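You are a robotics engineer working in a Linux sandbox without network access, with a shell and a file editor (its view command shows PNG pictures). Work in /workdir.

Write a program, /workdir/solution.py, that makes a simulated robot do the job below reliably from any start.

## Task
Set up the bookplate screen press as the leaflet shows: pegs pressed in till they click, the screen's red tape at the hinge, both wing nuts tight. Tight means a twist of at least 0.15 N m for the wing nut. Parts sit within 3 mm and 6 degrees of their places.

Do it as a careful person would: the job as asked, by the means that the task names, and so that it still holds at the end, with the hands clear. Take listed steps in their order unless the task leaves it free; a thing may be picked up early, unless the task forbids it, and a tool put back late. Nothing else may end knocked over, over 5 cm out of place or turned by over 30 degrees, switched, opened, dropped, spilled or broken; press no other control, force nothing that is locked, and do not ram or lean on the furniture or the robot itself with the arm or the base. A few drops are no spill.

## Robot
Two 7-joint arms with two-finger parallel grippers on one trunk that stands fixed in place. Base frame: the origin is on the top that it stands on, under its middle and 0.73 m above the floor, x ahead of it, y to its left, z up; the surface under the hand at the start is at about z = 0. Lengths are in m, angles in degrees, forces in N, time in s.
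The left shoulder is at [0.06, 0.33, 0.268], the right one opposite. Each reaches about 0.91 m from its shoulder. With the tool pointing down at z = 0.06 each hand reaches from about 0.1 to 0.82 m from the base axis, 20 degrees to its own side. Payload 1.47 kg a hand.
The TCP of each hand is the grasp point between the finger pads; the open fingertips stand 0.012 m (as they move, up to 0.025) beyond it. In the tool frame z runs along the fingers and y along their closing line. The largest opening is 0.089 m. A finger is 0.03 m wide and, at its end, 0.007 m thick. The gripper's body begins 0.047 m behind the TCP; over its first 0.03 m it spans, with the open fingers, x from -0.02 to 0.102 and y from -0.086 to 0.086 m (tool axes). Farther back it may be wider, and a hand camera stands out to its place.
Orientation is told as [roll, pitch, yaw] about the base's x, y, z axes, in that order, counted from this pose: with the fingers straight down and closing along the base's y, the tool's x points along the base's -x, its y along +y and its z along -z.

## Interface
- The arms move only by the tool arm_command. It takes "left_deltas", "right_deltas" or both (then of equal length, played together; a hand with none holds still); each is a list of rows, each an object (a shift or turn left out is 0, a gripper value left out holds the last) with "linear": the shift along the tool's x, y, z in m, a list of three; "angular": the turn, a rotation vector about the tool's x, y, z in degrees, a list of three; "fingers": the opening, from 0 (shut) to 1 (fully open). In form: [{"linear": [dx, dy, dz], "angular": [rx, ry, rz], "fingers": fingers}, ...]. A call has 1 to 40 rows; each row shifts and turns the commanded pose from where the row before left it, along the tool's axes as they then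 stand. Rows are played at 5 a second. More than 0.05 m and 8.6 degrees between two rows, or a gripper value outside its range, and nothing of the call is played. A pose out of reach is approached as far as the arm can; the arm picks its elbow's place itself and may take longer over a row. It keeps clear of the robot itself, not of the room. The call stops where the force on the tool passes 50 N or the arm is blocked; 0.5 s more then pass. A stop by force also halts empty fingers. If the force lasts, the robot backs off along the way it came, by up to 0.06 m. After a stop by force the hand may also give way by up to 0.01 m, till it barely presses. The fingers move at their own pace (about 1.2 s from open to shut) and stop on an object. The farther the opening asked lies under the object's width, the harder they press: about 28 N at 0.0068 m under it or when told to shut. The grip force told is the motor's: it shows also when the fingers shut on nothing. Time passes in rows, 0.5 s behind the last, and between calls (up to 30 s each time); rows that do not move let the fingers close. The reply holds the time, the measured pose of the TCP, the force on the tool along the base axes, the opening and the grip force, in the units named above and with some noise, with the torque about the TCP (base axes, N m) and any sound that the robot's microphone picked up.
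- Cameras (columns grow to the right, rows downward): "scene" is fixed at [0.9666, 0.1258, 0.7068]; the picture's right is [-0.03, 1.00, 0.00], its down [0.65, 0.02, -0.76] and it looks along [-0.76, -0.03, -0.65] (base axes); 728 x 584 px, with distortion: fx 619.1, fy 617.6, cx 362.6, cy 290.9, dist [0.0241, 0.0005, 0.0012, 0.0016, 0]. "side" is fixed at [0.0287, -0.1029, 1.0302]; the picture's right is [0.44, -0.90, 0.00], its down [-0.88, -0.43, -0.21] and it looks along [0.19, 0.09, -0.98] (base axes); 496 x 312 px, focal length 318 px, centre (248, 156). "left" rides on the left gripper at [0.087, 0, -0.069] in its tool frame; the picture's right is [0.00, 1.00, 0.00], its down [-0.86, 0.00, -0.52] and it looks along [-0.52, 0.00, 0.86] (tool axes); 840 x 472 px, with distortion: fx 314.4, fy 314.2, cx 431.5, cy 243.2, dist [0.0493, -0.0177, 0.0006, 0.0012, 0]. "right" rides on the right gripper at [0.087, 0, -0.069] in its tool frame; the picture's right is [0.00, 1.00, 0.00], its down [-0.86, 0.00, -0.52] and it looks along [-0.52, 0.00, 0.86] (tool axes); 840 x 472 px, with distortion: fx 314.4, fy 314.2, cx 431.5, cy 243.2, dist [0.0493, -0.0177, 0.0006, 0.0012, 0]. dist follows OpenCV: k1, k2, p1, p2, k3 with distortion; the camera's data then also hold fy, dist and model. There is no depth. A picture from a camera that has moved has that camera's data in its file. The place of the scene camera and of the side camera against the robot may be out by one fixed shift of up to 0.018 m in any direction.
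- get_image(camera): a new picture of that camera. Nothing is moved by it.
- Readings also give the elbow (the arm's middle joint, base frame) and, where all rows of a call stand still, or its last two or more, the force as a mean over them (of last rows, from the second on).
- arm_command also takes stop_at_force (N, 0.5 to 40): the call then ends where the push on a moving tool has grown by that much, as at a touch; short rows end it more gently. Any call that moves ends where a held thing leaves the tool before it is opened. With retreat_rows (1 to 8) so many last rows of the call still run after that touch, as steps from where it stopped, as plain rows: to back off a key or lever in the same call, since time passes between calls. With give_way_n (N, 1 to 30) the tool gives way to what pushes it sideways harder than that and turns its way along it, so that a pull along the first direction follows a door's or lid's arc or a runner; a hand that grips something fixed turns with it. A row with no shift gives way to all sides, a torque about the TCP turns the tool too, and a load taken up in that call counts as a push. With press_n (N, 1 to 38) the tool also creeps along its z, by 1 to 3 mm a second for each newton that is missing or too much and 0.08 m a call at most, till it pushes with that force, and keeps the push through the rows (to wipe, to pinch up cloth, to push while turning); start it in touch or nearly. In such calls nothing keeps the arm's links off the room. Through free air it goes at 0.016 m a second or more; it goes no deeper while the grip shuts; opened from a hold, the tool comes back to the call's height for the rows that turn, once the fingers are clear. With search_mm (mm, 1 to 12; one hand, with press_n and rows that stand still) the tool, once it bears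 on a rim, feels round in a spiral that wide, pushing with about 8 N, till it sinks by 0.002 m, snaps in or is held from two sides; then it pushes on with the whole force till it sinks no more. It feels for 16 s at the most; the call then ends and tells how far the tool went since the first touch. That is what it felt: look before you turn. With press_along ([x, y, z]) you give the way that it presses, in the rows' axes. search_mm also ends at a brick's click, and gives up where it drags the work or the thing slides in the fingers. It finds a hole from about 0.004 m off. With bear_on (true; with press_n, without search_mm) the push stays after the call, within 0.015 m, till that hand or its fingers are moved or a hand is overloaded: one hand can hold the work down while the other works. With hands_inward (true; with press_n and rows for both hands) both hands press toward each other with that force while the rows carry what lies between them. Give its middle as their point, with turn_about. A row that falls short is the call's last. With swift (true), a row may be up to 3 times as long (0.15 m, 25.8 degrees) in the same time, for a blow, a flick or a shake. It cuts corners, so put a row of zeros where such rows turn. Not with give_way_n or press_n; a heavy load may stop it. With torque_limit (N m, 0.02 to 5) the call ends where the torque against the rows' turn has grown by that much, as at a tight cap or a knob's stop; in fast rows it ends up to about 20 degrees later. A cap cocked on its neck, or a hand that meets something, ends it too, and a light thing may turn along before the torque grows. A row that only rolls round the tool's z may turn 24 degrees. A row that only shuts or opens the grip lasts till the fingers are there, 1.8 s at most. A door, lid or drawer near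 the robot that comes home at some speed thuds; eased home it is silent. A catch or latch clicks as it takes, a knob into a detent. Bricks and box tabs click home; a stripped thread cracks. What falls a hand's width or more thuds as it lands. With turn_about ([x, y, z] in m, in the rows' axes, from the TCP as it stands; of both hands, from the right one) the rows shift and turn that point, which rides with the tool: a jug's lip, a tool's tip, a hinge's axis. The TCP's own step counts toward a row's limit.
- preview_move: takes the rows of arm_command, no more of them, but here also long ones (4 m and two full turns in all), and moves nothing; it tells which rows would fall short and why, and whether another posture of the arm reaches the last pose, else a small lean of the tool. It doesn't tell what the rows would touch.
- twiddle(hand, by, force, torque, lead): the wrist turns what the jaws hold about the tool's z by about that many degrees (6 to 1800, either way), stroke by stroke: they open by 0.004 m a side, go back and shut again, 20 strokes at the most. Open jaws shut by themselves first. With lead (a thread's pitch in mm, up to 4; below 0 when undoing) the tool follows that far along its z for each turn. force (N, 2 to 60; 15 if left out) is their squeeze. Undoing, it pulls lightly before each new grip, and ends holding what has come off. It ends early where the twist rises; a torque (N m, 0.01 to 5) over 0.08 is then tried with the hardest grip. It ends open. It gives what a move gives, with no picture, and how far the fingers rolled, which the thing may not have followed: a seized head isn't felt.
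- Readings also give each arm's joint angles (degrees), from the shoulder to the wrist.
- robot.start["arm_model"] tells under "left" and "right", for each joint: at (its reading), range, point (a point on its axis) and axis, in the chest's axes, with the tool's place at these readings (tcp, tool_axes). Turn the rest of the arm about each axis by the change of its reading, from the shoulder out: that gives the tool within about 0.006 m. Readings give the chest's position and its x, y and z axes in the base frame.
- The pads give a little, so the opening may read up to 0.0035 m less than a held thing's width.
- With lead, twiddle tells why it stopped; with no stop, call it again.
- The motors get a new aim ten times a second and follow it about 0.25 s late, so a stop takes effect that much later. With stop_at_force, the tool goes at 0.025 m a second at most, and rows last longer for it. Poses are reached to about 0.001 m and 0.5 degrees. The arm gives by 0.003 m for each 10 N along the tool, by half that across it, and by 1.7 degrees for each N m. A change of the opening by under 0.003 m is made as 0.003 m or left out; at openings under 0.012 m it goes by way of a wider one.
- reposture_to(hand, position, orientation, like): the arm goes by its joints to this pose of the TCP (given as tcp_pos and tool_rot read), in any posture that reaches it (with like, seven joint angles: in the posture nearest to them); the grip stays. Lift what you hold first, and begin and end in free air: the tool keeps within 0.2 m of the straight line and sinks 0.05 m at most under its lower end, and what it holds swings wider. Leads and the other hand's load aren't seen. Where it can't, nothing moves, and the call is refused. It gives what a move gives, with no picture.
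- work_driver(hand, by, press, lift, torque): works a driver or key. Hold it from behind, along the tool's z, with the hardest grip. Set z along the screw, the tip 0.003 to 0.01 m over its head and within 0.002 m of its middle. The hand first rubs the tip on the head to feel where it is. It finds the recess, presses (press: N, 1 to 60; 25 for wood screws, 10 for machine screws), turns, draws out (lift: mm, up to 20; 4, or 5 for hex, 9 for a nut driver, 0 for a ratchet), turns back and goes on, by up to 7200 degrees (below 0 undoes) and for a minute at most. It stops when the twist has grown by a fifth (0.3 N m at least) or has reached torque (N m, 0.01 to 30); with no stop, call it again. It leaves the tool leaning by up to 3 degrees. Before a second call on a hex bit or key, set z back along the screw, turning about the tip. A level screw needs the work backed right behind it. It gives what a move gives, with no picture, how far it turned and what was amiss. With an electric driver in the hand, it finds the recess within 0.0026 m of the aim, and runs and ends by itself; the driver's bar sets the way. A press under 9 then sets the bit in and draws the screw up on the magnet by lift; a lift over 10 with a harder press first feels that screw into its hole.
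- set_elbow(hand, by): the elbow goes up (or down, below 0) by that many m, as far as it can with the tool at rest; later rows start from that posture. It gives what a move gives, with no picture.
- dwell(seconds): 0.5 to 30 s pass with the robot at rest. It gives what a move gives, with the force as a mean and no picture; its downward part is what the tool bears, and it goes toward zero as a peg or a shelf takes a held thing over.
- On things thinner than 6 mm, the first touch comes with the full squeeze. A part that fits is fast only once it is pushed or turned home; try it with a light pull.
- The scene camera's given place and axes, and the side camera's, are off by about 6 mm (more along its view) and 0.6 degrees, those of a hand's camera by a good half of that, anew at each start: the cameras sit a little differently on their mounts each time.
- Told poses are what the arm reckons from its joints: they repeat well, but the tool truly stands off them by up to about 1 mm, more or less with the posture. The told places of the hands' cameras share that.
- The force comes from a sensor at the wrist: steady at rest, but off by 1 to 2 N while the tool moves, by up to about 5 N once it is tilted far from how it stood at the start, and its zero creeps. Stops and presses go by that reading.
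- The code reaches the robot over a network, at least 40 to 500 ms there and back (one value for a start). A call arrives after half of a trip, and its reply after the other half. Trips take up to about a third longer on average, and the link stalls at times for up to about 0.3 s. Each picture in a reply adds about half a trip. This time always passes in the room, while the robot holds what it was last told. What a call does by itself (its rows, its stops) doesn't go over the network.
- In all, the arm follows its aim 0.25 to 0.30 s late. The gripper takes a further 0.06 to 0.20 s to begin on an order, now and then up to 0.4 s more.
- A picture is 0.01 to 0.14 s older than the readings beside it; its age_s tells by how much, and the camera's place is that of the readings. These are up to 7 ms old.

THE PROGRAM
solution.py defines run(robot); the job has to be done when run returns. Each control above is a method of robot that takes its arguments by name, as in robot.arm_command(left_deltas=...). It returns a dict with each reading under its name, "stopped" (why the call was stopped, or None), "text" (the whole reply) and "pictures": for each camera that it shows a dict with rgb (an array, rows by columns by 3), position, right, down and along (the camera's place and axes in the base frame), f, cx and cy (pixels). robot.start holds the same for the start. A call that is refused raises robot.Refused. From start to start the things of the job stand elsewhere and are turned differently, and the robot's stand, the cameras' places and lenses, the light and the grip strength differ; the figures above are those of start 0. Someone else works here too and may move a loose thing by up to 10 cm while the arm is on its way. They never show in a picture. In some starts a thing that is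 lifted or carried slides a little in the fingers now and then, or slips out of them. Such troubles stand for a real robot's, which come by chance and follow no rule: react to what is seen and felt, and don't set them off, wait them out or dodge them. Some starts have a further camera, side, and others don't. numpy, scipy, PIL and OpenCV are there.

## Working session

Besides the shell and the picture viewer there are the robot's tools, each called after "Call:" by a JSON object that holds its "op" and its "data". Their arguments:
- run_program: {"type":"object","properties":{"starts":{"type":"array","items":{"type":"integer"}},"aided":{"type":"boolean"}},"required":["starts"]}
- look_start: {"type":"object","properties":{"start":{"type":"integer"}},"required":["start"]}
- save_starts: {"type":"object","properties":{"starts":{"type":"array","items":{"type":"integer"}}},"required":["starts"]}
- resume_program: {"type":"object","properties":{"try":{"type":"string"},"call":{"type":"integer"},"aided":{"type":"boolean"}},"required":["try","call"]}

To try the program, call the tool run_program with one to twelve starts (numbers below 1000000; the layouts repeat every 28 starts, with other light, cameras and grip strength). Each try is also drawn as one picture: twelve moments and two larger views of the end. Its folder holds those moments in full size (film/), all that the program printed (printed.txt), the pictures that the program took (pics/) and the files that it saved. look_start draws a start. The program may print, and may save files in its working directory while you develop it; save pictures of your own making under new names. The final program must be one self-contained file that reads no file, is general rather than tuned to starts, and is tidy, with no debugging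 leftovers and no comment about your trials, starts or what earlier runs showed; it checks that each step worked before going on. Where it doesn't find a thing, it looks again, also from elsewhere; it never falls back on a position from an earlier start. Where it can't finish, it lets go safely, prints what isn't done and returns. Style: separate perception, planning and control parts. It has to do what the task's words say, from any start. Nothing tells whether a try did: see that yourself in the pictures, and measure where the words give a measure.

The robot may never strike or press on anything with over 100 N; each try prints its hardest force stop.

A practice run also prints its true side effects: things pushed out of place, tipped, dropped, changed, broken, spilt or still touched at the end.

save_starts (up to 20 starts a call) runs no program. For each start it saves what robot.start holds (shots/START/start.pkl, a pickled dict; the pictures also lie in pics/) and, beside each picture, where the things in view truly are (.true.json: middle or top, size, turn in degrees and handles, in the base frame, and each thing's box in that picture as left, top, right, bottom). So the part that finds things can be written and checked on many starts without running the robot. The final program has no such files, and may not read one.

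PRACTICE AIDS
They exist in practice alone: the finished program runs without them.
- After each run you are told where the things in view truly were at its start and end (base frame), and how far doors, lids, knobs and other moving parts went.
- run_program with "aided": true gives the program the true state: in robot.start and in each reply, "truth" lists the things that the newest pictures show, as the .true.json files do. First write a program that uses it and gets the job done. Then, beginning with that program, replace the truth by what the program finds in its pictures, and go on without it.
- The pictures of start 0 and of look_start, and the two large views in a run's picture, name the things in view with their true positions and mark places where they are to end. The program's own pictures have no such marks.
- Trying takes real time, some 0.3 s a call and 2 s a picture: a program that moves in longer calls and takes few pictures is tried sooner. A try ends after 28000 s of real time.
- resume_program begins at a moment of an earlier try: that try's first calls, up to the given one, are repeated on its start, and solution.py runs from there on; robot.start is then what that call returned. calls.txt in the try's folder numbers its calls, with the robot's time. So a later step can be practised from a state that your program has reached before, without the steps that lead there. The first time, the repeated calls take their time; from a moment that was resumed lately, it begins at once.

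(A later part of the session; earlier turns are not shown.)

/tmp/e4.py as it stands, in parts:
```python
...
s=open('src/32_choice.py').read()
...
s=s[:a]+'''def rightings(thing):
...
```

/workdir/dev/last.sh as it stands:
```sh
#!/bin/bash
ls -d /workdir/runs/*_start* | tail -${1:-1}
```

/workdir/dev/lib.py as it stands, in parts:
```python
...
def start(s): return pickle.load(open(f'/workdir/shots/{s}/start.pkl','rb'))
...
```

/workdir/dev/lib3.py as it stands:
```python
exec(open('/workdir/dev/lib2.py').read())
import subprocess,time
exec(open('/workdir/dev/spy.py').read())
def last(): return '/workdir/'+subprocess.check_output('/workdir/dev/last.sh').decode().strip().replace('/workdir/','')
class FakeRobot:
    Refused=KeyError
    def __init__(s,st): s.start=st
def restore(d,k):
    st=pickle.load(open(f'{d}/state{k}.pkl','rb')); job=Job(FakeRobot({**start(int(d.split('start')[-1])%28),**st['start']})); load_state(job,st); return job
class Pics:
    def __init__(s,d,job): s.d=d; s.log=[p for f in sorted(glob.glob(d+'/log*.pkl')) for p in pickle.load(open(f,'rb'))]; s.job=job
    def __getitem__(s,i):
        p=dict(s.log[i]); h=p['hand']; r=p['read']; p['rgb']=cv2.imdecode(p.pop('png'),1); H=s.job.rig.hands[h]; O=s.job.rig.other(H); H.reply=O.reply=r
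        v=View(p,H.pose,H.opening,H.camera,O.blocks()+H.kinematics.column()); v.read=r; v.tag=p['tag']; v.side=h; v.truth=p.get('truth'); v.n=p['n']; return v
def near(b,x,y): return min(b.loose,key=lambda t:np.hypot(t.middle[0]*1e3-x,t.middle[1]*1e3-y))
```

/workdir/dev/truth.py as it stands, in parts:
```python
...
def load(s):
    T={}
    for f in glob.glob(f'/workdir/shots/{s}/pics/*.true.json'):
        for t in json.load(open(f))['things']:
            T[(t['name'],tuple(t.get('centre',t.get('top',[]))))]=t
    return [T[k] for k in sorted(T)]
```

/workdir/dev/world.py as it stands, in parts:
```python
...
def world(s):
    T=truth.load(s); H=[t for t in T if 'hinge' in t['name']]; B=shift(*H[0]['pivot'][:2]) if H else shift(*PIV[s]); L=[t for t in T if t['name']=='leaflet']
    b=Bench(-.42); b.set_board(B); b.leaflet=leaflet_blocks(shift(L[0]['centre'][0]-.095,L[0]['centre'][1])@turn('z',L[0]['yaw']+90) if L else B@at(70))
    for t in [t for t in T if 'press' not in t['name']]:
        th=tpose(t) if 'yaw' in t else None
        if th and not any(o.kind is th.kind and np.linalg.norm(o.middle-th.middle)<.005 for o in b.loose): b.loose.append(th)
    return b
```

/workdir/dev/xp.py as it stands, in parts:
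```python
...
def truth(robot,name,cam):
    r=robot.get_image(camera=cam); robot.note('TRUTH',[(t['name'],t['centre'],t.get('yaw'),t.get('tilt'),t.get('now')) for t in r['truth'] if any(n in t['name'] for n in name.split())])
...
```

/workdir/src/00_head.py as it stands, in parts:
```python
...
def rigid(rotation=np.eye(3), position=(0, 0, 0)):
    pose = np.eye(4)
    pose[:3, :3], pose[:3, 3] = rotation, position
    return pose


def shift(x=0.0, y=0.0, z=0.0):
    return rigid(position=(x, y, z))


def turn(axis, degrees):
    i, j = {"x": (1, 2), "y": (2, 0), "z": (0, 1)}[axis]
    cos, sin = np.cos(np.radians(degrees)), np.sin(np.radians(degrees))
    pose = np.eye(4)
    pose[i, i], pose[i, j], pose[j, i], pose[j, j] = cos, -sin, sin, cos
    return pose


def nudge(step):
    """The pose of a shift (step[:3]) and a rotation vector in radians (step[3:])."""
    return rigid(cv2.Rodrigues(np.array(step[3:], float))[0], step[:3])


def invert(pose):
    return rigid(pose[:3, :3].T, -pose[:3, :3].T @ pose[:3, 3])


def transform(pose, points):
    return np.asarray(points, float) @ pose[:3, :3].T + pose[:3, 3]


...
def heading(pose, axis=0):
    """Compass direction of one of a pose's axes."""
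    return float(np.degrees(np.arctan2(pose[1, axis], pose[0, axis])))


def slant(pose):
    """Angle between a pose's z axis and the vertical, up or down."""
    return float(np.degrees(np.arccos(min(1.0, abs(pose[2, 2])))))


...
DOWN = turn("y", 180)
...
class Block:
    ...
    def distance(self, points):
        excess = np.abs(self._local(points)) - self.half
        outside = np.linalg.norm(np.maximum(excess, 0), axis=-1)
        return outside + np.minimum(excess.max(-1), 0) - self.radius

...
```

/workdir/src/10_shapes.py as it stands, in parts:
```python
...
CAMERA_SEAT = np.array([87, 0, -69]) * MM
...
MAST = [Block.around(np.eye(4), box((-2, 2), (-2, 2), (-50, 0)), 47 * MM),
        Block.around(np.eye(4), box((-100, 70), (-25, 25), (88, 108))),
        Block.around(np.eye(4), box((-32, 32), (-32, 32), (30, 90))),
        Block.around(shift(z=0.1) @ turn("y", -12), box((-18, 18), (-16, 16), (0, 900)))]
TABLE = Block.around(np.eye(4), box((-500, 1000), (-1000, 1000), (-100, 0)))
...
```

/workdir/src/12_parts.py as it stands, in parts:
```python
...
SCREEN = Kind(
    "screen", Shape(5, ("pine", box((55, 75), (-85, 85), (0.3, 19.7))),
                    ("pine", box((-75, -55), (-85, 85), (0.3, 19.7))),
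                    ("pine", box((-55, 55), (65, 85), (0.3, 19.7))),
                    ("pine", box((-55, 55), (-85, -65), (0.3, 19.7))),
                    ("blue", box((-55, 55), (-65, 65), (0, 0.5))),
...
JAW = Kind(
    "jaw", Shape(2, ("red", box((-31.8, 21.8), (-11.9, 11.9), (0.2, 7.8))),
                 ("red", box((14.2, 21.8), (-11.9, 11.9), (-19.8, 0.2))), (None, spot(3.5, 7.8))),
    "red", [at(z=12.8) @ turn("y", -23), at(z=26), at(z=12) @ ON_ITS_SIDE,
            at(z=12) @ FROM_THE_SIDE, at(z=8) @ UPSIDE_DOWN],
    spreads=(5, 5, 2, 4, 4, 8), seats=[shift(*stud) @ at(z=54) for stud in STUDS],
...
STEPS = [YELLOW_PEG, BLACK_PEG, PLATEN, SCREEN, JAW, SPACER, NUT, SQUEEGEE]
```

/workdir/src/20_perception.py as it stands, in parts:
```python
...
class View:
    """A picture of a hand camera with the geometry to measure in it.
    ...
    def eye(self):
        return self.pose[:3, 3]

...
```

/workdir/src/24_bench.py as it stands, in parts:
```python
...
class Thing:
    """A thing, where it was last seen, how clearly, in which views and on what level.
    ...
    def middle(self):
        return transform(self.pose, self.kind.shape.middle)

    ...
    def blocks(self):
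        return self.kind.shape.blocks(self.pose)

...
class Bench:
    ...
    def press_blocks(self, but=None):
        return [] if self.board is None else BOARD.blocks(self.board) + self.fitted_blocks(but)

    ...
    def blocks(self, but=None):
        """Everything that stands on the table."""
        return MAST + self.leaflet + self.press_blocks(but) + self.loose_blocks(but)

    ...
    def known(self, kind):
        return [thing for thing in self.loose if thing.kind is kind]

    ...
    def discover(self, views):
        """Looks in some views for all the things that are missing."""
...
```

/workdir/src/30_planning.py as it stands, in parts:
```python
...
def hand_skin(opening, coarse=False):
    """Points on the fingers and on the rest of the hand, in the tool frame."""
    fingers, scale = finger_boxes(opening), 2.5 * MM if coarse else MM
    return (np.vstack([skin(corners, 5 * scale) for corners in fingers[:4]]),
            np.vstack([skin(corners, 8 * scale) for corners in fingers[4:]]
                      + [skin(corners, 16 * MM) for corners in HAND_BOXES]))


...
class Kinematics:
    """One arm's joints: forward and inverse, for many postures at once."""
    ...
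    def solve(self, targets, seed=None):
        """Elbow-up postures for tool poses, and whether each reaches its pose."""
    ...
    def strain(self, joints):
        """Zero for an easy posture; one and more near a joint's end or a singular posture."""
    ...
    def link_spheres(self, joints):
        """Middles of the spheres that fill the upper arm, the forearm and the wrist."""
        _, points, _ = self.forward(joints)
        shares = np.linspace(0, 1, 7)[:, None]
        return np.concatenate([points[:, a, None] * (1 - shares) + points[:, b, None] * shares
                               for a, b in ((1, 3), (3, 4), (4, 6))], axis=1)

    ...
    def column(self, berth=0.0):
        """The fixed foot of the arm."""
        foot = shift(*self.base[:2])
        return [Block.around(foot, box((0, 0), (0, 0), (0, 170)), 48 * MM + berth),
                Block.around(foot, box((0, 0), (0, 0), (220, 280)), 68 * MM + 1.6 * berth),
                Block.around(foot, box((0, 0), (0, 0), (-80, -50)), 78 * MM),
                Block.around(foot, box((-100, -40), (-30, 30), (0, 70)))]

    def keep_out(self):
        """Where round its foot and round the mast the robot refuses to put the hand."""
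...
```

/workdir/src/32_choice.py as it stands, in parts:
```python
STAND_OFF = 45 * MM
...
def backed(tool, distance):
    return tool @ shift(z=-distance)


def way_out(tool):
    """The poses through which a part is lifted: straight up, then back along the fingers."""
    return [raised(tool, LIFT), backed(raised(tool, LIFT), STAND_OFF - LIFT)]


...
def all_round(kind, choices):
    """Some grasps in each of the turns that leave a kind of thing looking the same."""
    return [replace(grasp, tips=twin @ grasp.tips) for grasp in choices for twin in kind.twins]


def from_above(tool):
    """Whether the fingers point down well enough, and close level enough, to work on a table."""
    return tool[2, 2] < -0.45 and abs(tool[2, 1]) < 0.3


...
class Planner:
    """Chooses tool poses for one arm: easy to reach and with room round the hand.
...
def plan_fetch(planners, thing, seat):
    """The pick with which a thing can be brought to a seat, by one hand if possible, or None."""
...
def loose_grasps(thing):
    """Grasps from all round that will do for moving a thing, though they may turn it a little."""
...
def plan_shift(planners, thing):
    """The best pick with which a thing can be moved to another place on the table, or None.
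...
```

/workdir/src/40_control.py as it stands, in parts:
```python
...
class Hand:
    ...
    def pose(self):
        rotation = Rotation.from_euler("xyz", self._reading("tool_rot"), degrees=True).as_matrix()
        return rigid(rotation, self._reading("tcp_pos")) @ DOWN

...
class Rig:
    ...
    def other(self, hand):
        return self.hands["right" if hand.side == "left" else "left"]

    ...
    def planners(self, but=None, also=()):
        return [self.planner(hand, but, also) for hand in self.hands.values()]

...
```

Call:
{"op": "run_program", "data": {"starts": [322], "aided": true}}

```text
start 322: the program ran to its end; ended at 717 s after 575 calls; force stops 0; side effects: none; picture: runs/052_start322/film.png
truly, at the start (base frame, m): teal platen middle [0.359, 0.576, 0.006], turned -45.0 degrees; bookplate screen middle [0.395, 0.398, 0.01], turned -97.0 degrees; red clamp jaw middle [0.196, 0.495, 0.005], turned 85.0 degrees; white spacer middle [0.529, -0.162, 0.005], turned -17.0 degrees; red clamp jaw middle [0.157, 0.285, 0.005], turned 155.0 degrees; white spacer middle [0.411, -0.184, 0.005], turned -147.0 degrees; small squeegee middle [0.263, -0.191, 0.026], turned -81.0 degrees; yellow register peg middle [0.295, 0.013, 0.016], turned -92.0 degrees; yellow register peg middle [0.293, -0.031, 0.016], turned -92.0 degrees; yellow register peg middle [0.292, -0.075, 0.016], turned -92.0 degrees; black rest peg middle [0.159, 0.041, 0.008], turned 20.0 degrees; black rest peg middle [0.246, -0.051, 0.016], turned -92.0 degrees; wing nut middle [0.443, 0.017, 0.007], turned 3.0 degrees; wing nut middle [0.451, -0.093, 0.007], turned -161.0 degrees; hinge bar middle [0.427, 0.18, 0.034], turned to -0.0 degrees (shut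 0.0, open 70.0); screen press board middle [0.356, 0.17, 0.02], turned -90.0 degrees
truly, at the end (base frame, m): teal platen middle [0.335, 0.18, 0.026], turned 90.0 degrees; bookplate screen middle [0.336, 0.18, 0.045], turned -90.0 degrees; red clamp jaw middle [0.419, 0.125, 0.048], turned -90.0 degrees; white spacer middle [0.529, -0.162, 0.005], turned -17.0 degrees; red clamp jaw middle [0.42, 0.235, 0.048], turned -90.0 degrees; white spacer middle [0.411, -0.184, 0.005], turned -147.0 degrees; small squeegee middle [0.263, -0.191, 0.026], turned -81.0 degrees; black rest peg middle [0.27, 0.112, 0.023], turned 99.0 degrees; wing nut middle [0.443, 0.017, 0.007], turned 3.0 degrees; wing nut middle [0.451, -0.093, 0.007], turned -161.0 degrees; jaw rest middle [0.257, 0.4, 0.013], turned -90.0 degrees
truly, parts that move: hinge bar turns from 0 (shut) to 70 (open) degrees: -0 at the start, -0 to -0 on the way, -0 at the end
real 746s cpu 58s
```

```bash
cd /workdir && cp old/solution_049.py solution.py; ls runs/052*; grep -n "discover\|plan\|make_room\|set_aside" runs/052_start322/trace.txt | cut -c1-260 | tail -40
```

```text
calls.txt
film
film.png
log00.pkl
log01.pkl
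pics
printed.txt
solution.py
state0.pkl
state1.pkl
state2.pkl
state3.pkl
state4.pkl
state5.pkl
state6.pkl
state7.pkl
state8.pkl
state9.pkl
trace.txt
96:# discover screen[394. 398.  10.]1.27 platen[359. 576.   6.]1.40 jaw[156. 284.   5.]1.29 jaw[195. 494.   6.]1.25 yellow peg[291. -75.  16.]1.19 yellow peg[293. -31.  16.]1.19 yellow peg[294.  13.  16.]1.10 black peg[246. -51.  17.]1.16 black peg[158.  40.  
106:# discover  missing: cpu0.0
168:# discover  missing: cpu0.0
232:# discover  missing: cpu0.0
289:# discover  missing: cpu0.0
365:# discover  missing: cpu0.0
464:# discover  missing: cpu0.0
520:# discover  missing: cpu0.0
554:# discover  missing: cpu0.0
565:# discover  missing: cpu0.0
628:# discover  missing: cpu0.0
696:# discover  missing: cpu0.0
```

```bash
cd /workdir && export OMP_NUM_THREADS=1; sed -n 500,570p runs/052_start322/trace.txt | grep "^#\|PIC\|STEP\|==" | cut -c1-220; tail -30 runs/051_start322/calls.txt | cut -c1-200; ls runs/051_start322/pics | tail -8
cat > /tmp/a.py <<'E'
exec(open('/workdir/dev/lib3.py').read())
d='/workdir/runs/052_start322'
job=restore(d,7); b=job.bench; th=near(b,157,285); rnd=np.random.default_rng(0); p0=th.pose.copy()
print(th.middle, heading(th.pose), slant(th.pose))
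seat=b.board@JAW.seats[1]; sb=SCREEN.shape.blocks(b.board@SCREEN.seats[0])
for i in range(10):
    m=transform(p0,JAW.shape.middle)
    th.pose=shift(*m)@nudge(rnd.normal(size=6)*[.001,.001,.0005,.02,.02,.03]*(i>0))@shift(*-m)@p0
    o=[]
    for also in ((),sb):
        P=job.rig.planners(th,also); f=plan_fetch(P,th,seat); s=plan_shift(P,th)
        o+= [f and (f.side,round(f.cost,1),round(slant(f.tool))), s and (s.side,round(s.cost,1),round(slant(s.tool)))]
    print(o,flush=True)
E
python3 /tmp/a.py 2>&1 | grep -v "^#"
```

```text
# measure_board [0.3 0.  0.2][-0.1 -0.   0.1] [457.  180.4   0.2] h0.2 s0.1 e0.76 cpu0.3
# inspect platen True [-0.4  0.1  0. ][-0.2  0.1  0.2] TRUE d[-0.5  0.1  0. ] y90.0 t0 cpu0.3
# route 2 [15. 15.] [  30.  -31.    0.  157.   -3.   50. -147.] cpu0.0
389 PIC l #39
# measure_board [-0.4  0.2  0. ][-0.  -0.  -0.1] [456.6 180.6   0. ] h0.1 s0.0 e0.80 cpu0.3
# inspect platen True [-0.2  0.2  0. ][-0.2  0.   0.2] TRUE d[-0.6  0.6  0. ] y90.0 t0 cpu0.3
# STATE 6 call 389
# STEP 7 screen
# PICK jaw [155.8 284.4   5.5] left cost8.0 slant30 open79 w54+11
# route 3 [15. 15.] [ 33. -24.   0. 170.  -4.  65.  -4.] cpu0.0
395 PIC l #40
# remeasure jaw True [-0.4  0.2  0.1][ 0.3  0.  -0.3] sc1.29>1.30  TRUE d[-0.8 -0.3  0.4] y155.0 t23 cpu1.8
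# discover  missing: cpu0.0
# LAYDOWN
# route 3 [14.1 15. ] [53. 60.  0. 53. 29. 78. 64.] cpu0.0
# lower limit2.0 above0.7 off[0.3 0.2] F[-0.8  0.1  3.2] click0 cpu0.0
424 PIC l #41
# remeasure jaw True [ 0.8 -0.7 -2.2][-1.2  0.5 -3.1] sc0.00>1.30  TRUE d[-0.2  0.6  0.2] y-149.0 t23 cpu0.5
# discover  missing: cpu0.0
# PICK screen [394.1 398.4  10.2] left cost0.1 slant0 open34 w20+0
# route 4 [15. 15.] [-23.  -2.  -0. 148.   0.  34. -30.] cpu0.0
431 PIC l #42
# remeasure screen True [ 0.1  0.1 -0.1][0.1 0.1 0.1] sc1.27>1.30  TRUE d[-0.7  0.4  0.2] y-97.0 t0 cpu1.4
# discover  missing: cpu0.0
524 697.0 s dwell
525 697.1 s get_image
526 703.6 s arm_command
527 705.2 s reposture_to
528 706.5 s reposture_to
529 707.6 s dwell
530 707.7 s get_image
531 714.1 s arm_command
532 715.8 s reposture_to
533 717.3 s reposture_to
534 718.4 s dwell
535 718.5 s get_image
536 724.7 s arm_command
537 726.2 s reposture_to
538 727.6 s reposture_to
539 728.7 s dwell
540 728.8 s get_image
541 739.9 s arm_command
542 741.4 s reposture_to
543 742.5 s dwell
544 742.6 s get_image
545 748.9 s arm_command
546 750.7 s reposture_to
547 752.3 s reposture_to
548 753.4 s dwell
549 753.5 s get_image
550 759.6 s arm_command
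551 761.2 s reposture_to
552 762.9 s reposture_to
553 764.4 s reposture_to
585_left.json
585_left.png
590_left.json
590_left.png
594_left.json
594_left.png
600_left.json
600_left.png
[0.3 0.4 0. ] -89.88098203412653 0.10896456938565469
[None, ('left', np.float64(1.8), 15), None, ('left', np.float64(1.8), 15)]
[None, ('left', np.float64(1.8), 15), None, ('left', np.float64(1.8), 15)]
[None, ('left', np.float64(1.9), 15), None, ('left', np.float64(1.9), 15)]
[None, ('left', np.float64(1.8), 15), None, ('left', np.float64(1.8), 15)]
[None, ('left', np.float64(1.8), 15), None, ('left', np.float64(1.8), 15)]
[None, ('left', np.float64(1.9), 15), None, ('left', np.float64(1.9), 15)]
[None, ('left', np.float64(2.0), 15), None, ('left', np.float64(2.0), 15)]
[None, ('left', np.float64(1.9), 15), None, ('left', np.float64(1.9), 15)]
[None, ('left', np.float64(1.8), 15), None, ('left', np.float64(1.8), 15)]
[None, ('left', np.float64(1.9), 15), None, ('left', np.float64(1.9), 15)]
```

```bash
cd /workdir && export OMP_NUM_THREADS=1; sed -i 's/restore(d,7)/restore(d,6)/; s/round(f.cost,1)/round(float(f.cost),1)/; s/round(s.cost,1)/round(float(s.cost),1)/' /tmp/a.py; python3 /tmp/a.py 2>&1 | grep -v "^#"
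cat > /tmp/b.py <<'E'
exec(open('/workdir/dev/lib3.py').read())
d='/workdir/runs/052_start322'
job=restore(d,6); b=job.bench; th=near(b,157,285)
K={h:H.kinematics for h,H in job.rig.hands.items()}
def name(blk):
    for nm,L in [('mast',MAST),('leaf',b.leaflet),('wall',b.walls),('table',[TABLE])]:
        if any(blk is x for x in L): return nm
    for nm,L in [('col'+h[0],K[h].column()) for h in K]+[('keep'+h[0],K[h].keep_out()) for h in K]+[('park'+h[0],job.rig.hands[h].parked_blocks) for h in K]+[('press',b.press_blocks())]+[(t.kind.name,t.blocks) for t in b.loose]:
        for i,x in enumerate(L):
            if np.allclose(blk.pose,x.pose) and blk.radius==x.radius: return nm+str(i)
for P in job.rig.planners(th):
    rows=[]
    for g in [*all_round(JAW,JAW.puts),*loose_grasps(th)]:
        T=th.pose@g.tool
        if not from_above(T): continue
        way=[backed(T,STAND_OFF*s) for s in (0,.4,1)]+way_out(T)
        q,ok=P.kinematics.solve(T); q2,ok2=P.kinematics.solve(way[-1],q)
        if not(ok[0] and ok2[0]): continue
        sr=max(P.kinematics.strain(q)[0],P.kinematics.strain(q2)[0]); f,bd=hand_skin(round(g.width+g.slack+.004,3))
        m=lambda pts,bl,r=0:min(((float(B.distance(pts).min())-r,B) for B in bl),key=lambda x:x[0])
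        c=[m(np.vstack([transform(w,f) for w in way]),P.for_hand.blocks),m(np.vstack([transform(w,bd) for w in way]),P.for_hand.blocks),m(P.kinematics.link_spheres(q)[0],P.for_links.blocks,.065)]
        bad=max(0,sr-1)*.01+sum(max(0,lim-v) for (v,n),lim in zip(c,(.0008,.004,.004)))
        rows.append((bad,'s%.1f w%.0f+%.0f sl%.0f hd%.0f '%(sr,g.width*1e3,g.slack*1e3,slant(T),heading(T))+str(q[0].round())+''.join(' %s:%s %.0f'%(k,name(n),v*1e3) for k,(v,n),lim in zip('fbl',c,(.0008,.006,.004)) if v<lim)))
    print(P.side,len(rows))
    for r in sorted(rows)[:14]: print('  %.1f'%(r[0]*1e3),r[1])
E
python3 /tmp/b.py 2>&1 | grep -v "^#"
```

```text
[0.2 0.3 0. ] -115.01891200746175 23.343395173626547
[None, ('left', 8.0, 30), None, None]
[None, ('left', 8.2, 30), None, None]
[None, ('left', 8.2, 30), None, None]
[None, ('left', 8.0, 30), None, None]
[None, ('left', 8.2, 30), None, None]
[None, ('left', 8.0, 30), None, None]
[None, ('left', 7.8, 30), None, None]
[None, ('left', 6.2, 30), None, None]
[None, ('left', 8.2, 30), None, None]
[None, ('left', 8.1, 30), None, None]
left 254
  0.0 s0.3 w39+22 sl37 hd-40 [ 33. -12.   0. 169.  -5.  60.  -3.] b:press0 4
  0.0 s0.7 w41+21 sl30 hd-40 [ 32. -22.   0. 175.  -5.  57.  -4.]
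  0.0 s0.7 w42+13 sl30 hd-25 [ 24. -21.   0. 174.  -0.  57.  -0.] b:press22 5
  0.0 s0.8 w54+11 sl30 hd-40 [ 32. -19.   0. 175.  -5.  54.  -4.]
  3.0 s0.8 w47+15 sl30 hd-10 [ 18. -22.  -0. 175.   5.  57.   4.] f:keepl1 -2 b:press22 4
  4.2 s0.2 w42+13 sl37 hd-25 [ 24. -11.   0. 168.  -0.  60.  -0.] b:press22 -0
  6.3 s0.9 w47+18 sl30 hd-55 [ 40. -20.   0. 176.  -9.  54.  -8.] f:keepl1 -6
  6.9 s0.3 w49+17 sl37 hd-55 [ 41. -11.   0. 170. -10.  57.  -6.] f:keepl1 -5 b:press0 3
  7.4 s0.3 w44+13 sl37 hd-55 [ 42. -13.   0. 170.  -9.  59.  -6.] f:keepl1 -7 b:press0 6
  7.8 s0.8 w56+5 sl30 hd-25 [ 25. -18.  -0. 175.   0.  54.   0.] b:press22 -4
  8.1 s1.8 w39+21 sl45 hd140 [ 34.  -1.   0. 162.  -5.  64. 178.]
  8.1 s1.8 w46+12 sl60 hd125 [ 45.  15.   0. 151.  -9.  74. 178.] f:keepl1 1
  8.2 s1.8 w48+14 sl45 hd170 [  16.   -1.   -0.  162.    5.   64. -178.]
  8.2 s1.8 w52+13 sl60 hd125 [ 45.  17.   0. 151.  -9.  72. 178.]
right 662
  0.0 s0.0 w39+22 sl37 hd-40 [ 72.  38.   0. 101.  58.  41.  66.] b:press0 4
  0.0 s0.0 w40+19 sl60 hd140 [  64.   44.    0.  101.   82.   58. -139.] b:parkl1 5
  3.7 s0.3 w52+13 sl60 hd125 [  68.   39.    0.  111.  102.   48. -146.] f:parkl0 -1 b:parkl1 2
  4.1 s0.0 w51+13 sl60 hd140 [  64.   45.    0.  101.   83.   58. -140.] b:press0 -0
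  4.2 s0.0 w42+13 sl37 hd-25 [70. 43.  0. 92. 49. 53. 62.] b:press22 -0
  6.7 s0.0 w46+15 sl60 hd170 [  61.   62.    0.   67.   56.   84. -133.] b:press22 -3
  6.7 s0.0 w42+13 sl30 hd-25 [72. 42.  0. 92. 41. 49. 69.] b:parkl1 -1 l:parkl1 2
  6.9 s0.0 w52+10 sl60 hd155 [  62.   52.    0.   87.   67.   69. -136.] b:press22 -3
  7.1 s0.0 w54+11 sl60 hd170 [  61.   63.    0.   67.   56.   83. -133.] b:press22 -3
  7.1 s0.3 w46+12 sl60 hd125 [  68.   38.    0.  112.  102.   48. -145.] f:parkl0 -1 b:parkl1 -1
  7.2 s0.0 w47+15 sl37 hd-10 [69. 49.  0. 81. 41. 65. 56.] f:parkl0 0 b:press22 -3
  7.2 s0.0 w43+14 sl60 hd155 [  62.   51.    0.   87.   67.   70. -135.] b:press22 -3
  7.5 s0.0 w54+11 sl30 hd-40 [ 75.  39.   0. 101.  48.  37.  76.] f:parkl0 -1 b:parkl1 -0 l:parkl1 2
  7.9 s0.0 w56+5 sl30 hd-25 [73. 43.  0. 93. 42. 48. 68.] b:press22 -4 l:parkl1 4
```

```bash
cd /workdir && python3 - <<'E'
import json,glob,numpy as np
for f in sorted(glob.glob('runs/051_start322/pics/*.json'))[30:]:
    j=json.load(open(f)); print(f[-14:-5],np.round(np.array(j['position'])*1e3),np.round(j['along'],2))
E
sed -n 370,420p runs/051_start322/calls.txt | tr '\n' ';'
```

```text
251_right [248.  35. 159.] [-0.01 -0.52 -0.86]
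265_right [269. 333. 140.] [ 0.   -0.52 -0.86]
301_right [269. 334. 162.] [ 0.   -0.53 -0.85]
/314_left [256.  80. 142.] [-0.48 -0.19 -0.86]
/326_left [315. 138. 100.] [-0.1  -0.97 -0.22]
332_right [ 350. -193.  175.] [-0.1   0.97 -0.22]
335_right [ 337. -161.  149.] [-0.11  0.97 -0.23]
338_right [ 329. -140.  129.] [-0.12  0.97 -0.23]
356_right [293.  28. 139.] [-0.14  0.5  -0.86]
382_right [291.  26. 162.] [-0.14  0.51 -0.85]
/390_left [419. 515. 138.] [-0.37  0.36 -0.86]
/404_left [335.  95. 136.] [-0.    0.52 -0.86]
/422_left [335.  94. 158.] [-0.    0.52 -0.86]
/425_left [429. 181. 231.] [-0.59 -0.   -0.81]
/431_left [489. 463. 144.] [-0.52  0.06 -0.85]
/444_left [420. 255. 153.] [-0.51  0.   -0.86]
/467_left [421. 254. 180.] [-0.52  0.01 -0.86]
/470_left [334. 300. 302.] [-0.   -0.59 -0.81]
/476_left [171. 497. 178.] [ 0.13 -0.01 -0.99]
/490_left [511. 235. 191.] [-0.52  0.   -0.86]
/518_left [511. 235. 195.] [-0.53  0.   -0.85]
/521_left [419. 320. 232.] [ 0.   -0.59 -0.81]
/525_left [283. 166. 178.] [-0.61  0.56 -0.55]
/531_left [298. 378. 178.] [-0.68 -0.48 -0.55]
/536_left [165. 112. 178.] [-0.04  0.83 -0.56]
/541_left [325. 310. 179.] [-0.82 -0.15 -0.56]
/545_left [308. 359. 178.] [-0.74 -0.39 -0.55]
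/551_left [202. 118. 178.] [-0.22  0.8  -0.56]
/556_left [315. 346. 179.] [-0.77 -0.32 -0.56]
/561_left [188. 115. 178.] [-0.15  0.82 -0.56]
/566_left [315. 217. 178.] [-0.77  0.32 -0.56]
/570_left [205. 228. 260.] [ 0.39  0.2  -0.9 ]
/574_left [255. 142. 178.] [-0.48  0.68 -0.56]
/579_left [315. 346. 179.] [-0.77 -0.32 -0.56]
/585_left [188. 114. 178.] [-0.15  0.82 -0.55]
/590_left [328. 274. 179.] [-0.83  0.03 -0.56]
/594_left [297. 378. 178.] [-0.68 -0.48 -0.56]
/600_left [166. 112. 179.] [-0.04  0.83 -0.56]
370 461.1 s arm_command;371 462.1 s arm_command;372 462.9 s arm_command;373 463.8 s arm_command;374 464.6 s arm_command;375 465.5 s arm_command;376 466.6 s arm_command;377 467.6 s arm_command;378 468.5 s arm_command;379 469.6 s dwell;380 469.7 s get_image;381 472.7 s reposture_to;382 473.8 s dwell;383 473.9 s get_image;384 483.6 s reposture_to;385 485.2 s reposture_to;386 486.3 s reposture_to;387 487.7 s arm_command;388 488.8 s dwell;389 488.9 s get_image;390 491.3 s arm_command;391 493.6 s arm_command;392 494.6 s arm_command;393 496.1 s arm_command;394 496.9 s arm_command;395 498.0 s arm_command;396 499.2 s arm_command;397 500.4 s reposture_to;398 502.1 s reposture_to;399 503.2 s reposture_to;400 504.3 s dwell;401 504.4 s get_image;402 505.9 s arm_command;403 506.9 s dwell;404 507.9 s arm_command;405 508.8 s arm_command;406 509.6 s arm_command;407 510.5 s arm_command;408 511.3 s arm_command;409 512.2 s arm_command;410 513.1 s arm_command;411 513.9 s arm_command;412 514.8 s arm_command;413 515.6 s arm_command;414 516.5 s arm_command;415 517.3 s arm_command;416 518.2 s arm_command;417 519.0 s arm_command;418 519.9 s arm_command;419 520.9 s arm_command;420 522.0 s arm_command;
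```

```bash
cd /workdir && export OMP_NUM_THREADS=1; cat dev/lib2.py | head -40; cat > dev/lib4.py <<'E'
# views from the pictures of an untraced run
exec(open('/workdir/dev/lib3.py').read())
import json
CAM=rigid(Rotation.from_matrix(np.array([[0,1,0],[-.856,0,-.517],[-.517,0,.856]]).T).as_matrix(),CAMERA_SEAT)
def rawviews(d,job,opening=.089):
    V={}
    for f in sorted(glob.glob(d+'/pics/*.json'),key=lambda f:int(f.split('/')[-1].split('_')[0])):
        n,h=f.split('/')[-1][:-5].split('_')
        if h not in job.rig.hands or not int(n): continue
        p=json.load(open(f)); p['rgb']=cv2.imread(f[:-4]+'png')[...,::-1].copy(); H=job.rig.hands[h]
        v=View(p,np.eye(4),opening,H.camera,job.rig.other(H).kinematics.column()+H.kinematics.column()); v.tool=v.told@invert(CAM); v.side=h; V[int(n)]=v
    return V
E
cat > /tmp/c.py <<'E'
exec(open('/workdir/dev/lib4.py').read())
job=restore('/workdir/runs/052_start322',0); b=job.bench; V=rawviews('/workdir/runs/051_start322',job)
for n,v in list(V.items())[:31]: print(n,v.side,(v.eye*1e3).round())
ov=[v for v in V.values() if abs(v.eye[2]-.35)<.01 and abs(v.eye[0]-.3)<.04]; b.loose=[]; b.discover(ov)
for t in b.known(JAW): print(t.middle*1e3,t.score,heading(t.pose),slant(t.pose))
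E
python3 /tmp/c.py 2>&1 | cut -c1-600; sed -n 421,432p runs/051_start322/calls.txt | tr '\n' ';'; sed -n 514,526p runs/051_start322/calls.txt | tr '\n' ';'
```

```text
exec(open('/workdir/dev/lib.py').read())
CAL=pickle.load(open('/workdir/dev/cal.pkl','rb'))
def cviews(d):
    cams={h:Camera(*CAL[(d,h)][:2]) for h in('left','right') if (d,h) in CAL}
    ok=set(cams); cams={h:cams.get(h,Camera()) for h in('left','right')}
    V,_=views(d,cams); return [v for v in V if v.side in ok]
def facing(v,P,size,px):
    d=np.array(P)-v.eye; d/=np.linalg.norm(d); a=np.cross(d,[0,0,1.])
    a=a/np.linalg.norm(a) if np.linalg.norm(a)>0.1 else -v.pose[:3,0]; b=np.cross(d,a)
    t=(np.arange(px)-(px-1)/2)*size/px
    return np.array(P)+t[None,:,None]*a+t[:,None,None]*b
def crop(v,P,size,px,im=None):
    return np.clip(v.sample(v.rgb if im is None else im,facing(v,P,size,px)),0,255).astype(np.uint8)
def alltruth(V):
    T={}
    for v in V:
        for t in v.truth: T.setdefault((t['name'],tuple(np.round(np.array(t['centre'][:2])/.008))),t)
    out=[]
    for t in T.values():
        if not any(o['name']==t['name'] and np.linalg.norm(np.subtract(o['centre'],t['centre']))<.006 for o in out): out.append(t)
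    return out
def overlay(v,shape,pose,size,px,others=(),P=None,dots=True):
    P=transform(pose,shape.middle) if P is None else np.array(P); g=facing(v,P,size,px); im=np.clip(cv2.remap(np.float32(v.rgb*(190/v.camera.white)),np.float32(v.project(g)),None,cv2.INTER_CUBIC),0,255).astype(np.uint8)
    if not dots: return im
    sk=Sketch(v,shape,pose,others); a=(g[0,1]-g[0,0]); b=(g[1,0]-g[0,0]); d=P-v.eye; Q=sk.points-v.eye; Q=Q*((d@d)/(Q@d))[:,None]-d
    uv=np.c_[Q@a/(a@a),Q@b/(b@b)]+(px-1)/2
    for p in uv: cv2.circle(im,tuple(np.int32(p*16).tolist()),10,(0,255,0),-1,cv2.LINE_AA,4)
    return im
def partviews(d):
    G={}
    for v in cviews(d):
        if v.tag[0]=='part': G.setdefault((v.tag[1],tuple(v.tag[2])),[]).append(v)
    return [(k[0],[t for t in alltruth(V) if t['name']==k[0] and np.linalg.norm(np.subtract(t['centre'],k[1]))<.004],V) for k,V in G.items()]
14 left [300.  99. 353.]
23 right [ 300. -100.  353.]
26 right [ 280. -209.  353.]
30 right [ 280. -319.  353.]
38 right [341. 155. 250.]
41 right [459. 198. 212.]
45 right [353. 245. 245.]
48 right [252. 304. 212.]
52 right [325. 191. 253.]
63 left [280. 293. 353.]
67 left [280. 486. 354.]
70 left [280. 679. 354.]
77 left [315. 233. 250.]
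81 left [437. 263. 211.]
84 left [377. 162. 245.]
88 left [327.  56. 210.]
91 left [266. 168. 246.]
96 left [202. -73. 161.]
111 left [461. 204. 143.]
138 left [459. 206. 168.]
146 left [203. -32. 161.]
161 left [460. 154. 142.]
193 left [461. 156. 167.]
204 right [206.  11. 162.]
219 right [334. 322. 144.]
244 right [333. 322. 167.]
251 right [247.  36. 162.]
265 right [268. 335. 144.]
301 right [268. 336. 166.]
314 left [259.  81. 145.]
326 left [316. 143.  99.]
[155.8 286.8   3.9] 1.291130255925717 -117.78987220338345 15.619235906115627
[195.6 494.1   6.2] 1.2576963750962546 175.04139234237866 23.126170484246217
421 522.8 s arm_command;422 523.9 s dwell;423 524.0 s get_image;424 527.2 s reposture_to;425 528.3 s dwell;426 528.4 s get_image;427 530.9 s reposture_to;428 532.2 s reposture_to;429 533.3 s reposture_to;430 534.6 s arm_command;431 535.8 s dwell;432 535.9 s get_image;514 673.4 s arm_command;515 675.1 s reposture_to;516 676.2 s dwell;517 676.3 s get_image;518 682.8 s reposture_to;519 685.0 s reposture_to;520 686.1 s dwell;521 686.2 s get_image;522 692.3 s arm_command;523 695.9 s reposture_to;524 697.0 s dwell;525 697.1 s get_image;526 703.6 s arm_command;
```

```bash
cd /workdir && export OMP_NUM_THREADS=1; ls shots | wc -l; ls shots | sort -n | tr '\n' ' '; cat dev/truth.py dev/t_plan.py; df -h /workdir | tail -1
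cat >> /tmp/c.py <<'E'
p=near(b,157,285).pose
job=restore('/workdir/runs/052_start322',6); b=job.bench; th=near(b,157,285); th.pose=p; sb=SCREEN.shape.blocks(b.board@SCREEN.seats[0])
for also in ((),sb):
    s=plan_shift(job.rig.planners(th,also),th); print('PLAN',s and (s.side,s.cost,slant(s.tool),heading(s.tool),s.grasp.width,s.grasp.slack))
E
python3 /tmp/c.py 2>&1 | grep PLAN
```

```text
28
0 1 2 3 4 5 6 7 8 9 10 11 12 13 14 15 16 17 18 19 20 21 22 23 24 25 26 27 import json,glob
def load(s):
    T={}
    for f in glob.glob(f'/workdir/shots/{s}/pics/*.true.json'):
        for t in json.load(open(f))['things']:
            T[(t['name'],tuple(t.get('centre',t.get('top',[]))))]=t
    return [T[k] for k in sorted(T)]
exec(open('/workdir/dev/world.py').read())
for s in map(int,sys.argv[1:]):
    b=world(s); st=start(s); K={h:Kinematics(st,h) for h in('left','right')}; t0=time.time(); out=[]
    PK={h:shift(.2,sg*.52,.26)@turn('z',sg*100)@DOWN for h,sg in(('left',1),('right',-1))}
    PB={h:K[h].blocks(K[h].solve(PK[h])[0][0],PK[h],.089,Kinematics.BERTH) for h in K}
    pl=lambda th:[Planner(h,K[h],b.blocks(th)+b.walls+[TABLE]+PB[o]) for h,o in(('left','right'),('right','left'))]
    for kind in STEPS:
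        for seat in kind.seats:
            for att in range(3):
                ths=b.known(kind)
                if not ths: out.append('?'+kind.name[:3]); break
                ps=[(plan_fetch(pl(th),th,b.board@seat),th) for th in ths]; ps=[p for p in ps if p[0]]
                if ps:
                    p,th=min(ps,key=lambda k:k[0].cost); P=pl(th)
                    txt=f'{kind.name[:3]} {p.side[0]}{p.cost:.1f}'+(f'/{slant(p.tool):.0f}°' if slant(p.tool)>1 else '')
                    if p.grasp in kind.takes:
                        Q=P if p.side=='left' else P[::-1]; h=plan_handover(*Q,nominal_load(kind,p.grasp),b.board@seat); txt+=f'>H{h[1].cost:.1f}'; c=p.cost+h[1].cost
                    else: c=P[p.side!='left'].put(nominal_load(kind,p.grasp),b.board@seat).cost; txt+='>%.1f'%c; c+=p.cost
                    if c>1.5 or att: out.append(txt)
                    b.loose.remove(th); break
                th=ths[0]; p=plan_shift(pl(th),th)
                if not p: out.append(f'!!{kind.name} {th.middle*1e3}'); b.loose.remove(th); break
                b.loose.remove(th); P=pl(None); ld=Load(kind,invert(p.tool)@th.pose,p.grasp.width); rest=shift(*-th.middle[:2])@th.pose
                d=P[p.side!='left'].set_down(ld,rest,*free_places(P,b,kind,th.middle))
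                if not d: out.append(f'!!down {kind.name}'); break
                t2=Thing(kind,d.tool@ld.pose); b.loose.append(t2); out.append(f'[S {kind.name[:3]} {(th.middle[:2]*1e3).round()} {p.side[0]}{p.cost:.1f}/{slant(p.tool):.0f}° sl{p.grasp.slack*1e3:.0f}->{(t2.middle[:2]*1e3).round()} {d.cost:.1f}]')
            b.fitted.append(Thing(kind,seat))
            if kind is NUT:
                c=cheapest_of([P.screw(b.board@seat) for P in pl(None)])
                if not c or c.cost>.6: out.append(f'screw {c and c.cost}')
    print(s,' '.join(out),'%.0fs'%(time.time()-t0),flush=True)
/dev/vda        252G   18G   65G  22% /
PLAN None
PLAN None
```

```bash
cd /workdir && export OMP_NUM_THREADS=1; ls runs/*/state0.pkl | wc -l; cat > /tmp/d.py <<'E'
exec(open('/workdir/dev/lib3.py').read())
W={}
for f in sorted(glob.glob('/workdir/runs/*/log00.pkl')):
    s=int(f.split('start')[-1].split('/')[0])
    if s in W or not glob.glob(f.replace('log00','state0')): continue
    try: L=pickle.load(open(f,'rb'))
    except Exception as e: continue
    out=[]
    for p in L:
        if not str(p['tag']).startswith('find'): break
        for t in p.get('truth') or []:
            if 'centre' in t and not any(o['name']==t['name'] and np.linalg.norm(np.subtract(o['centre'],t['centre']))<.006 for o in out): out.append(t)
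    if out: W[s]=out
pickle.dump(W,open('/workdir/dev/worlds.pkl','wb')); print(len(W))
D={}
for s,T in W.items():
    for t in T:
        c=np.array(t['centre'][:2]); r=min(np.linalg.norm(c-(.06,y)) for y in(.33,-.33)); D.setdefault(t['name'],[]).append((round(r*1e3),round(np.linalg.norm(c)*1e3)))
for k,v in D.items(): print(k,len(v),sorted(a for a,_ in v)[:16],'mast',sorted(a for _,a in v)[:6])
print(W[max(W)][:3],[t for t in W[max(W)] if 'hinge' in t['name']])
E
timeout 570 python3 /tmp/d.py
```

```text
137
114
teal platen 114 [130, 130, 130, 130, 139, 139, 139, 139, 141, 141, 141, 141, 142, 142, 142, 142] mast [209, 209, 209, 209, 209, 257]
bookplate screen 114 [284, 284, 284, 304, 305, 305, 305, 322, 322, 322, 322, 327, 327, 327, 327, 329] mast [404, 404, 404, 404, 404, 409]
red clamp jaw 228 [106, 106, 106, 107, 107, 107, 107, 107, 107, 107, 107, 108, 108, 108, 108, 108] mast [120, 120, 120, 129, 129, 129]
white spacer 228 [128, 128, 128, 128, 129, 130, 130, 130, 135, 135, 135, 136, 136, 136, 147, 147] mast [135, 135, 135, 185, 185, 185]
small squeegee 114 [144, 144, 144, 144, 185, 185, 185, 208, 208, 208, 208, 208, 213, 213, 213, 213] mast [82, 82, 82, 82, 141, 141]
yellow register peg 342 [159, 159, 159, 159, 159, 159, 173, 173, 173, 173, 219, 219, 219, 220, 220, 225] mast [173, 173, 173, 173, 260, 260]
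black rest peg 228 [103, 103, 103, 103, 160, 160, 160, 160, 171, 171, 171, 171, 176, 176, 176, 176] mast [84, 84, 84, 84, 91, 91]
wing nut 228 [376, 376, 376, 376, 386, 386, 386, 386, 386, 386, 387, 387, 387, 387, 391, 391] mast [385, 385, 385, 385, 385, 403]
screen press board 114 [293, 293, 293, 293, 293, 293, 293, 293, 293, 293, 293, 293, 293, 293, 293, 293] mast [350, 350, 350, 350, 350, 350]
hinge bar 114 [351, 351, 351, 351, 351, 351, 351, 351, 351, 351, 351, 351, 351, 351, 351, 351] mast [418, 418, 418, 418, 418, 418]
peg rack 114 [230, 230, 230, 230, 230, 253, 253, 253, 253, 253, 253, 254, 254, 254, 254, 254] mast [177, 177, 177, 177, 269, 269]
jaw rest 114 [163, 163, 163, 163, 163, 163, 163, 163, 163, 163, 163, 163, 163, 163, 163, 175] mast [262, 262, 262, 262, 262, 262]
leaflet 12 [544, 570, 570, 570, 573, 583, 590, 591, 591, 598, 598, 603] mast [589, 628, 633, 633, 635, 642]
[{'name': 'teal platen', 'centre': [0.359, 0.576, 0.006], 'size': [0.092, 0.058, 0.012], 'yaw': -45.0, 'tilt': 0, 'foot_top_z': [0.0, 0.012]}, {'name': 'bookplate screen', 'centre': [0.395, 0.398, 0.01], 'size': [0.17, 0.15, 0.02], 'yaw': -97.0, 'tilt': 0, 'foot_top_z': [0.0, 0.02]}, {'name': 'red clamp jaw', 'centre': [0.196, 0.495, 0.005], 'size': [0.024, 0.054, 0.028], 'yaw': 85.0, 'tilt': 23, 'foot_top_z': [-0.018, 0.029]}] [{'name': 'hinge bar', 'centre': [0.427, 0.18, 0.034], 'moves': 'turns', 'axis': [0.0, 1.0, 0.0], 'pivot': [0.457, 0.18, 0.032], 'now': -0.0, 'shut_open': [0.0, 70.0]}]
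```

```bash
cd /workdir && export OMP_NUM_THREADS=1; cat > dev/t_tight.py <<'E'
# how surely things in tight spots can be picked under pose noise: t_tight.py N layouts...
exec(open('/workdir/dev/world.py').read())
W=pickle.load(open('/workdir/dev/worlds.pkl','rb')); truth.load=lambda s:W[max(k for k in W if k%28==s)]
N=int(sys.argv[1]); rnd=np.random.default_rng(0)
for s in map(int,sys.argv[2:]):
    b=world(s); st=start(s); K={h:Kinematics(st,h) for h in('left','right')}
    PK={h:shift(.2,sg*.52,.26)@turn('z',sg*100)@DOWN for h,sg in(('left',1),('right',-1))}
    PB={h:K[h].blocks(K[h].solve(PK[h])[0][0],PK[h],.089,Kinematics.BERTH) for h in K}; every=b.loose
    for th in every:
        c=th.middle[:2]
        if not th.kind.seats or (min(np.linalg.norm(c-(.06,y)) for y in(.33,-.33))>.145 and np.linalg.norm(c)>.13): continue
        out=[]; p0=th.pose; t0=time.time()
        for stage in {min(STEPS.index(th.kind),3):0,STEPS.index(th.kind):0}:
            b.loose=[t for t in every if not t.kind.seats or STEPS.index(t.kind)>=stage]; b.fitted=[Thing(k,x) for k in STEPS[:stage] for x in k.seats]; r=[]
            for i in range(N):
                m=transform(p0,th.kind.shape.middle); sg=[.0015,.0015,.0007,.05,.05,.05] if th.kind is JAW else [.001,.001,0,0,0,.05]
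                th.pose=shift(*m)@nudge(rnd.normal(size=6)*sg)@shift(*-m)@p0
                P=[Planner(h,K[h],b.blocks(th)+b.walls+[TABLE]+PB[o]) for h,o in(('left','right'),('right','left'))]
                p=plan_shift(P,th); r.append('%s%.0f'%(p.side[0],p.cost) if p else 'XX')
            out.append(' '.join(r))
        th.pose=p0; print(s,th.kind.name,(c*1e3).round(),' | '.join(out),'%.0fs'%(time.time()-t0),flush=True)
E
(timeout 570 python3 dev/t_tight.py 8 $(seq 0 13) > /tmp/s1.txt 2>&1 &); timeout 570 python3 dev/t_tight.py 8 $(seq 14 27) > /tmp/s2.txt 2>&1; sleep 20; cat /tmp/s1.txt /tmp/s2.txt
```

```text
1 platen [153. 223.] l2 l2 l2 l2 l2 l2 l1 l1 5s
1 jaw [128. 414.] l4 l4 l5 l4 l4 l4 l6 l5 | l5 l4 l5 l5 l4 l4 l4 l5 13s
1 jaw [126.  26.] l2 l2 l2 l2 l1 l2 l2 l3 | l2 l2 l2 l2 l2 l2 l1 l3 24s
1 black peg [ 77. -62.] l2 l2 l2 l2 l2 l2 l2 l2 17s
2 jaw [168. 339.] l3 l3 l2 l3 l3 l3 l3 l3 | l3 l2 l3 l3 l3 l3 l3 l3 11s
2 black peg [109. -26.] l2 l2 l2 l2 l2 l2 l2 l2 15s
3 jaw [202. 340.] r2 l1 r1 l1 l2 l2 r4 r3 | r2 r2 r2 l2 r2 r2 r2 r2 11s
3 black peg [60. 68.] r2 r2 r2 r2 r2 r2 r2 r2 24s
5 squeegee [ 124. -201.] l1 l1 l1 l1 l1 l1 l1 l1 | l1 l1 l1 l1 l1 l1 l1 l1 15s
6 platen [ 88. 190.] l2 l2 l2 l2 l2 l2 l2 l2 5s
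7 jaw [147. 268.] l3 l3 l3 l9 l3 l3 l3 l3 | l3 l2 l5 l5 l3 l3 l3 l3 15s
8 squeegee [ 81. -15.] l2 l2 l2 l2 l2 l2 l2 l2 | l2 l2 l2 l2 l2 l2 l2 l2 12s
9 jaw [ 90. 211.] l2 r1 l2 l1 l1 l1 l1 r2 | l1 l2 r2 l1 r2 r2 l2 l2 18s
10 jaw [130. 422.] l2 l2 l3 l3 l3 l2 l3 l3 | l3 l3 l2 l3 l3 l3 l2 l3 16s
10 jaw [150. 250.] l3 l3 l3 l3 l3 l3 l3 l3 | l3 l4 l4 l3 l3 l4 l3 l3 57s
10 black peg [114. -42.] l1 l1 l1 l1 l1 l1 l1 l1 15s
11 jaw [ 94. 206.] l2 l2 l2 l2 l2 l2 l2 l2 | l2 l2 l2 l2 l2 l2 l2 l2 34s
13 platen [ 90. 466.] l3 l3 l3 l3 l3 l3 l3 l4 2s
13 black peg [114.  30.] l2 r2 l2 r2 r2 r2 r2 r2 16s
13 black peg [ 72. -43.] l4 l4 l3 l4 l4 l4 l4 l4 17s
14 jaw [157. 285.] l8 l5 l8 l8 l5 l8 l8 l7 | XX XX XX XX XX XX XX XX 40s
15 platen [131. 221.] r2 r2 l3 r2 l3 l3 r2 l3 3s
19 spacer [ 164. -242.] l1 l1 l1 l1 l1 l1 l1 l1 | l1 l1 l1 l1 l1 l1 l1 l1 37s
19 black peg [98.  0.] l3 r3 l3 r3 r3 l3 r3 r3 18s
21 jaw [102. -64.] l1 l1 l1 l1 l1 l1 l1 l1 | l1 l1 l2 l1 l1 l1 l1 l1 15s
21 spacer [ 193. -305.] l2 l2 l2 l2 l2 l2 l2 l2 | r2 l2 r2 r2 l2 r2 r2 r2 73s
22 jaw [138. 238.] l2 l2 l2 l2 l2 l2 l2 l2 | l2 l2 l2 l2 l2 l2 l2 l2 41s
23 spacer [ 186. -306.] l1 l1 l1 l1 l1 l1 l1 l1 | l1 l1 l1 l1 l1 l1 l1 l1 38s
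23 black peg [ 132. -403.] r2 r3 r2 r2 r3 r3 r2 r2 3s
24 platen [177. 251.] l2 l2 l2 l2 l2 l2 l2 l2 5s
24 spacer [ 173. -265.] l2 l2 l2 l2 l2 l2 l2 l2 | l2 l2 l2 l2 l2 l2 l2 l2 72s
26 jaw [146. 236.] r3 l4 r5 r3 r4 r4 r4 r3 | l4 l4 r4 r3 r3 r4 l4 l5 45s
27 jaw [ -2. 418.] l4 l5 l5 l4 l5 l4 l5 l4 | l5 l5 l5 l5 l5 l5 l5 l5 10s
27 jaw [123. 230.] l3 l4 l3 l5 l3 l2 l2 l3 | l2 l5 l3 l4 l3 l4 l3 l3 40s
27 black peg [58. 83.] r2 r3 r3 r3 r3 r3 r2 r2 25s
27 black peg [ 81. -41.] l2 l2 l2 l2 l2 l2 l2 l2 17s
```

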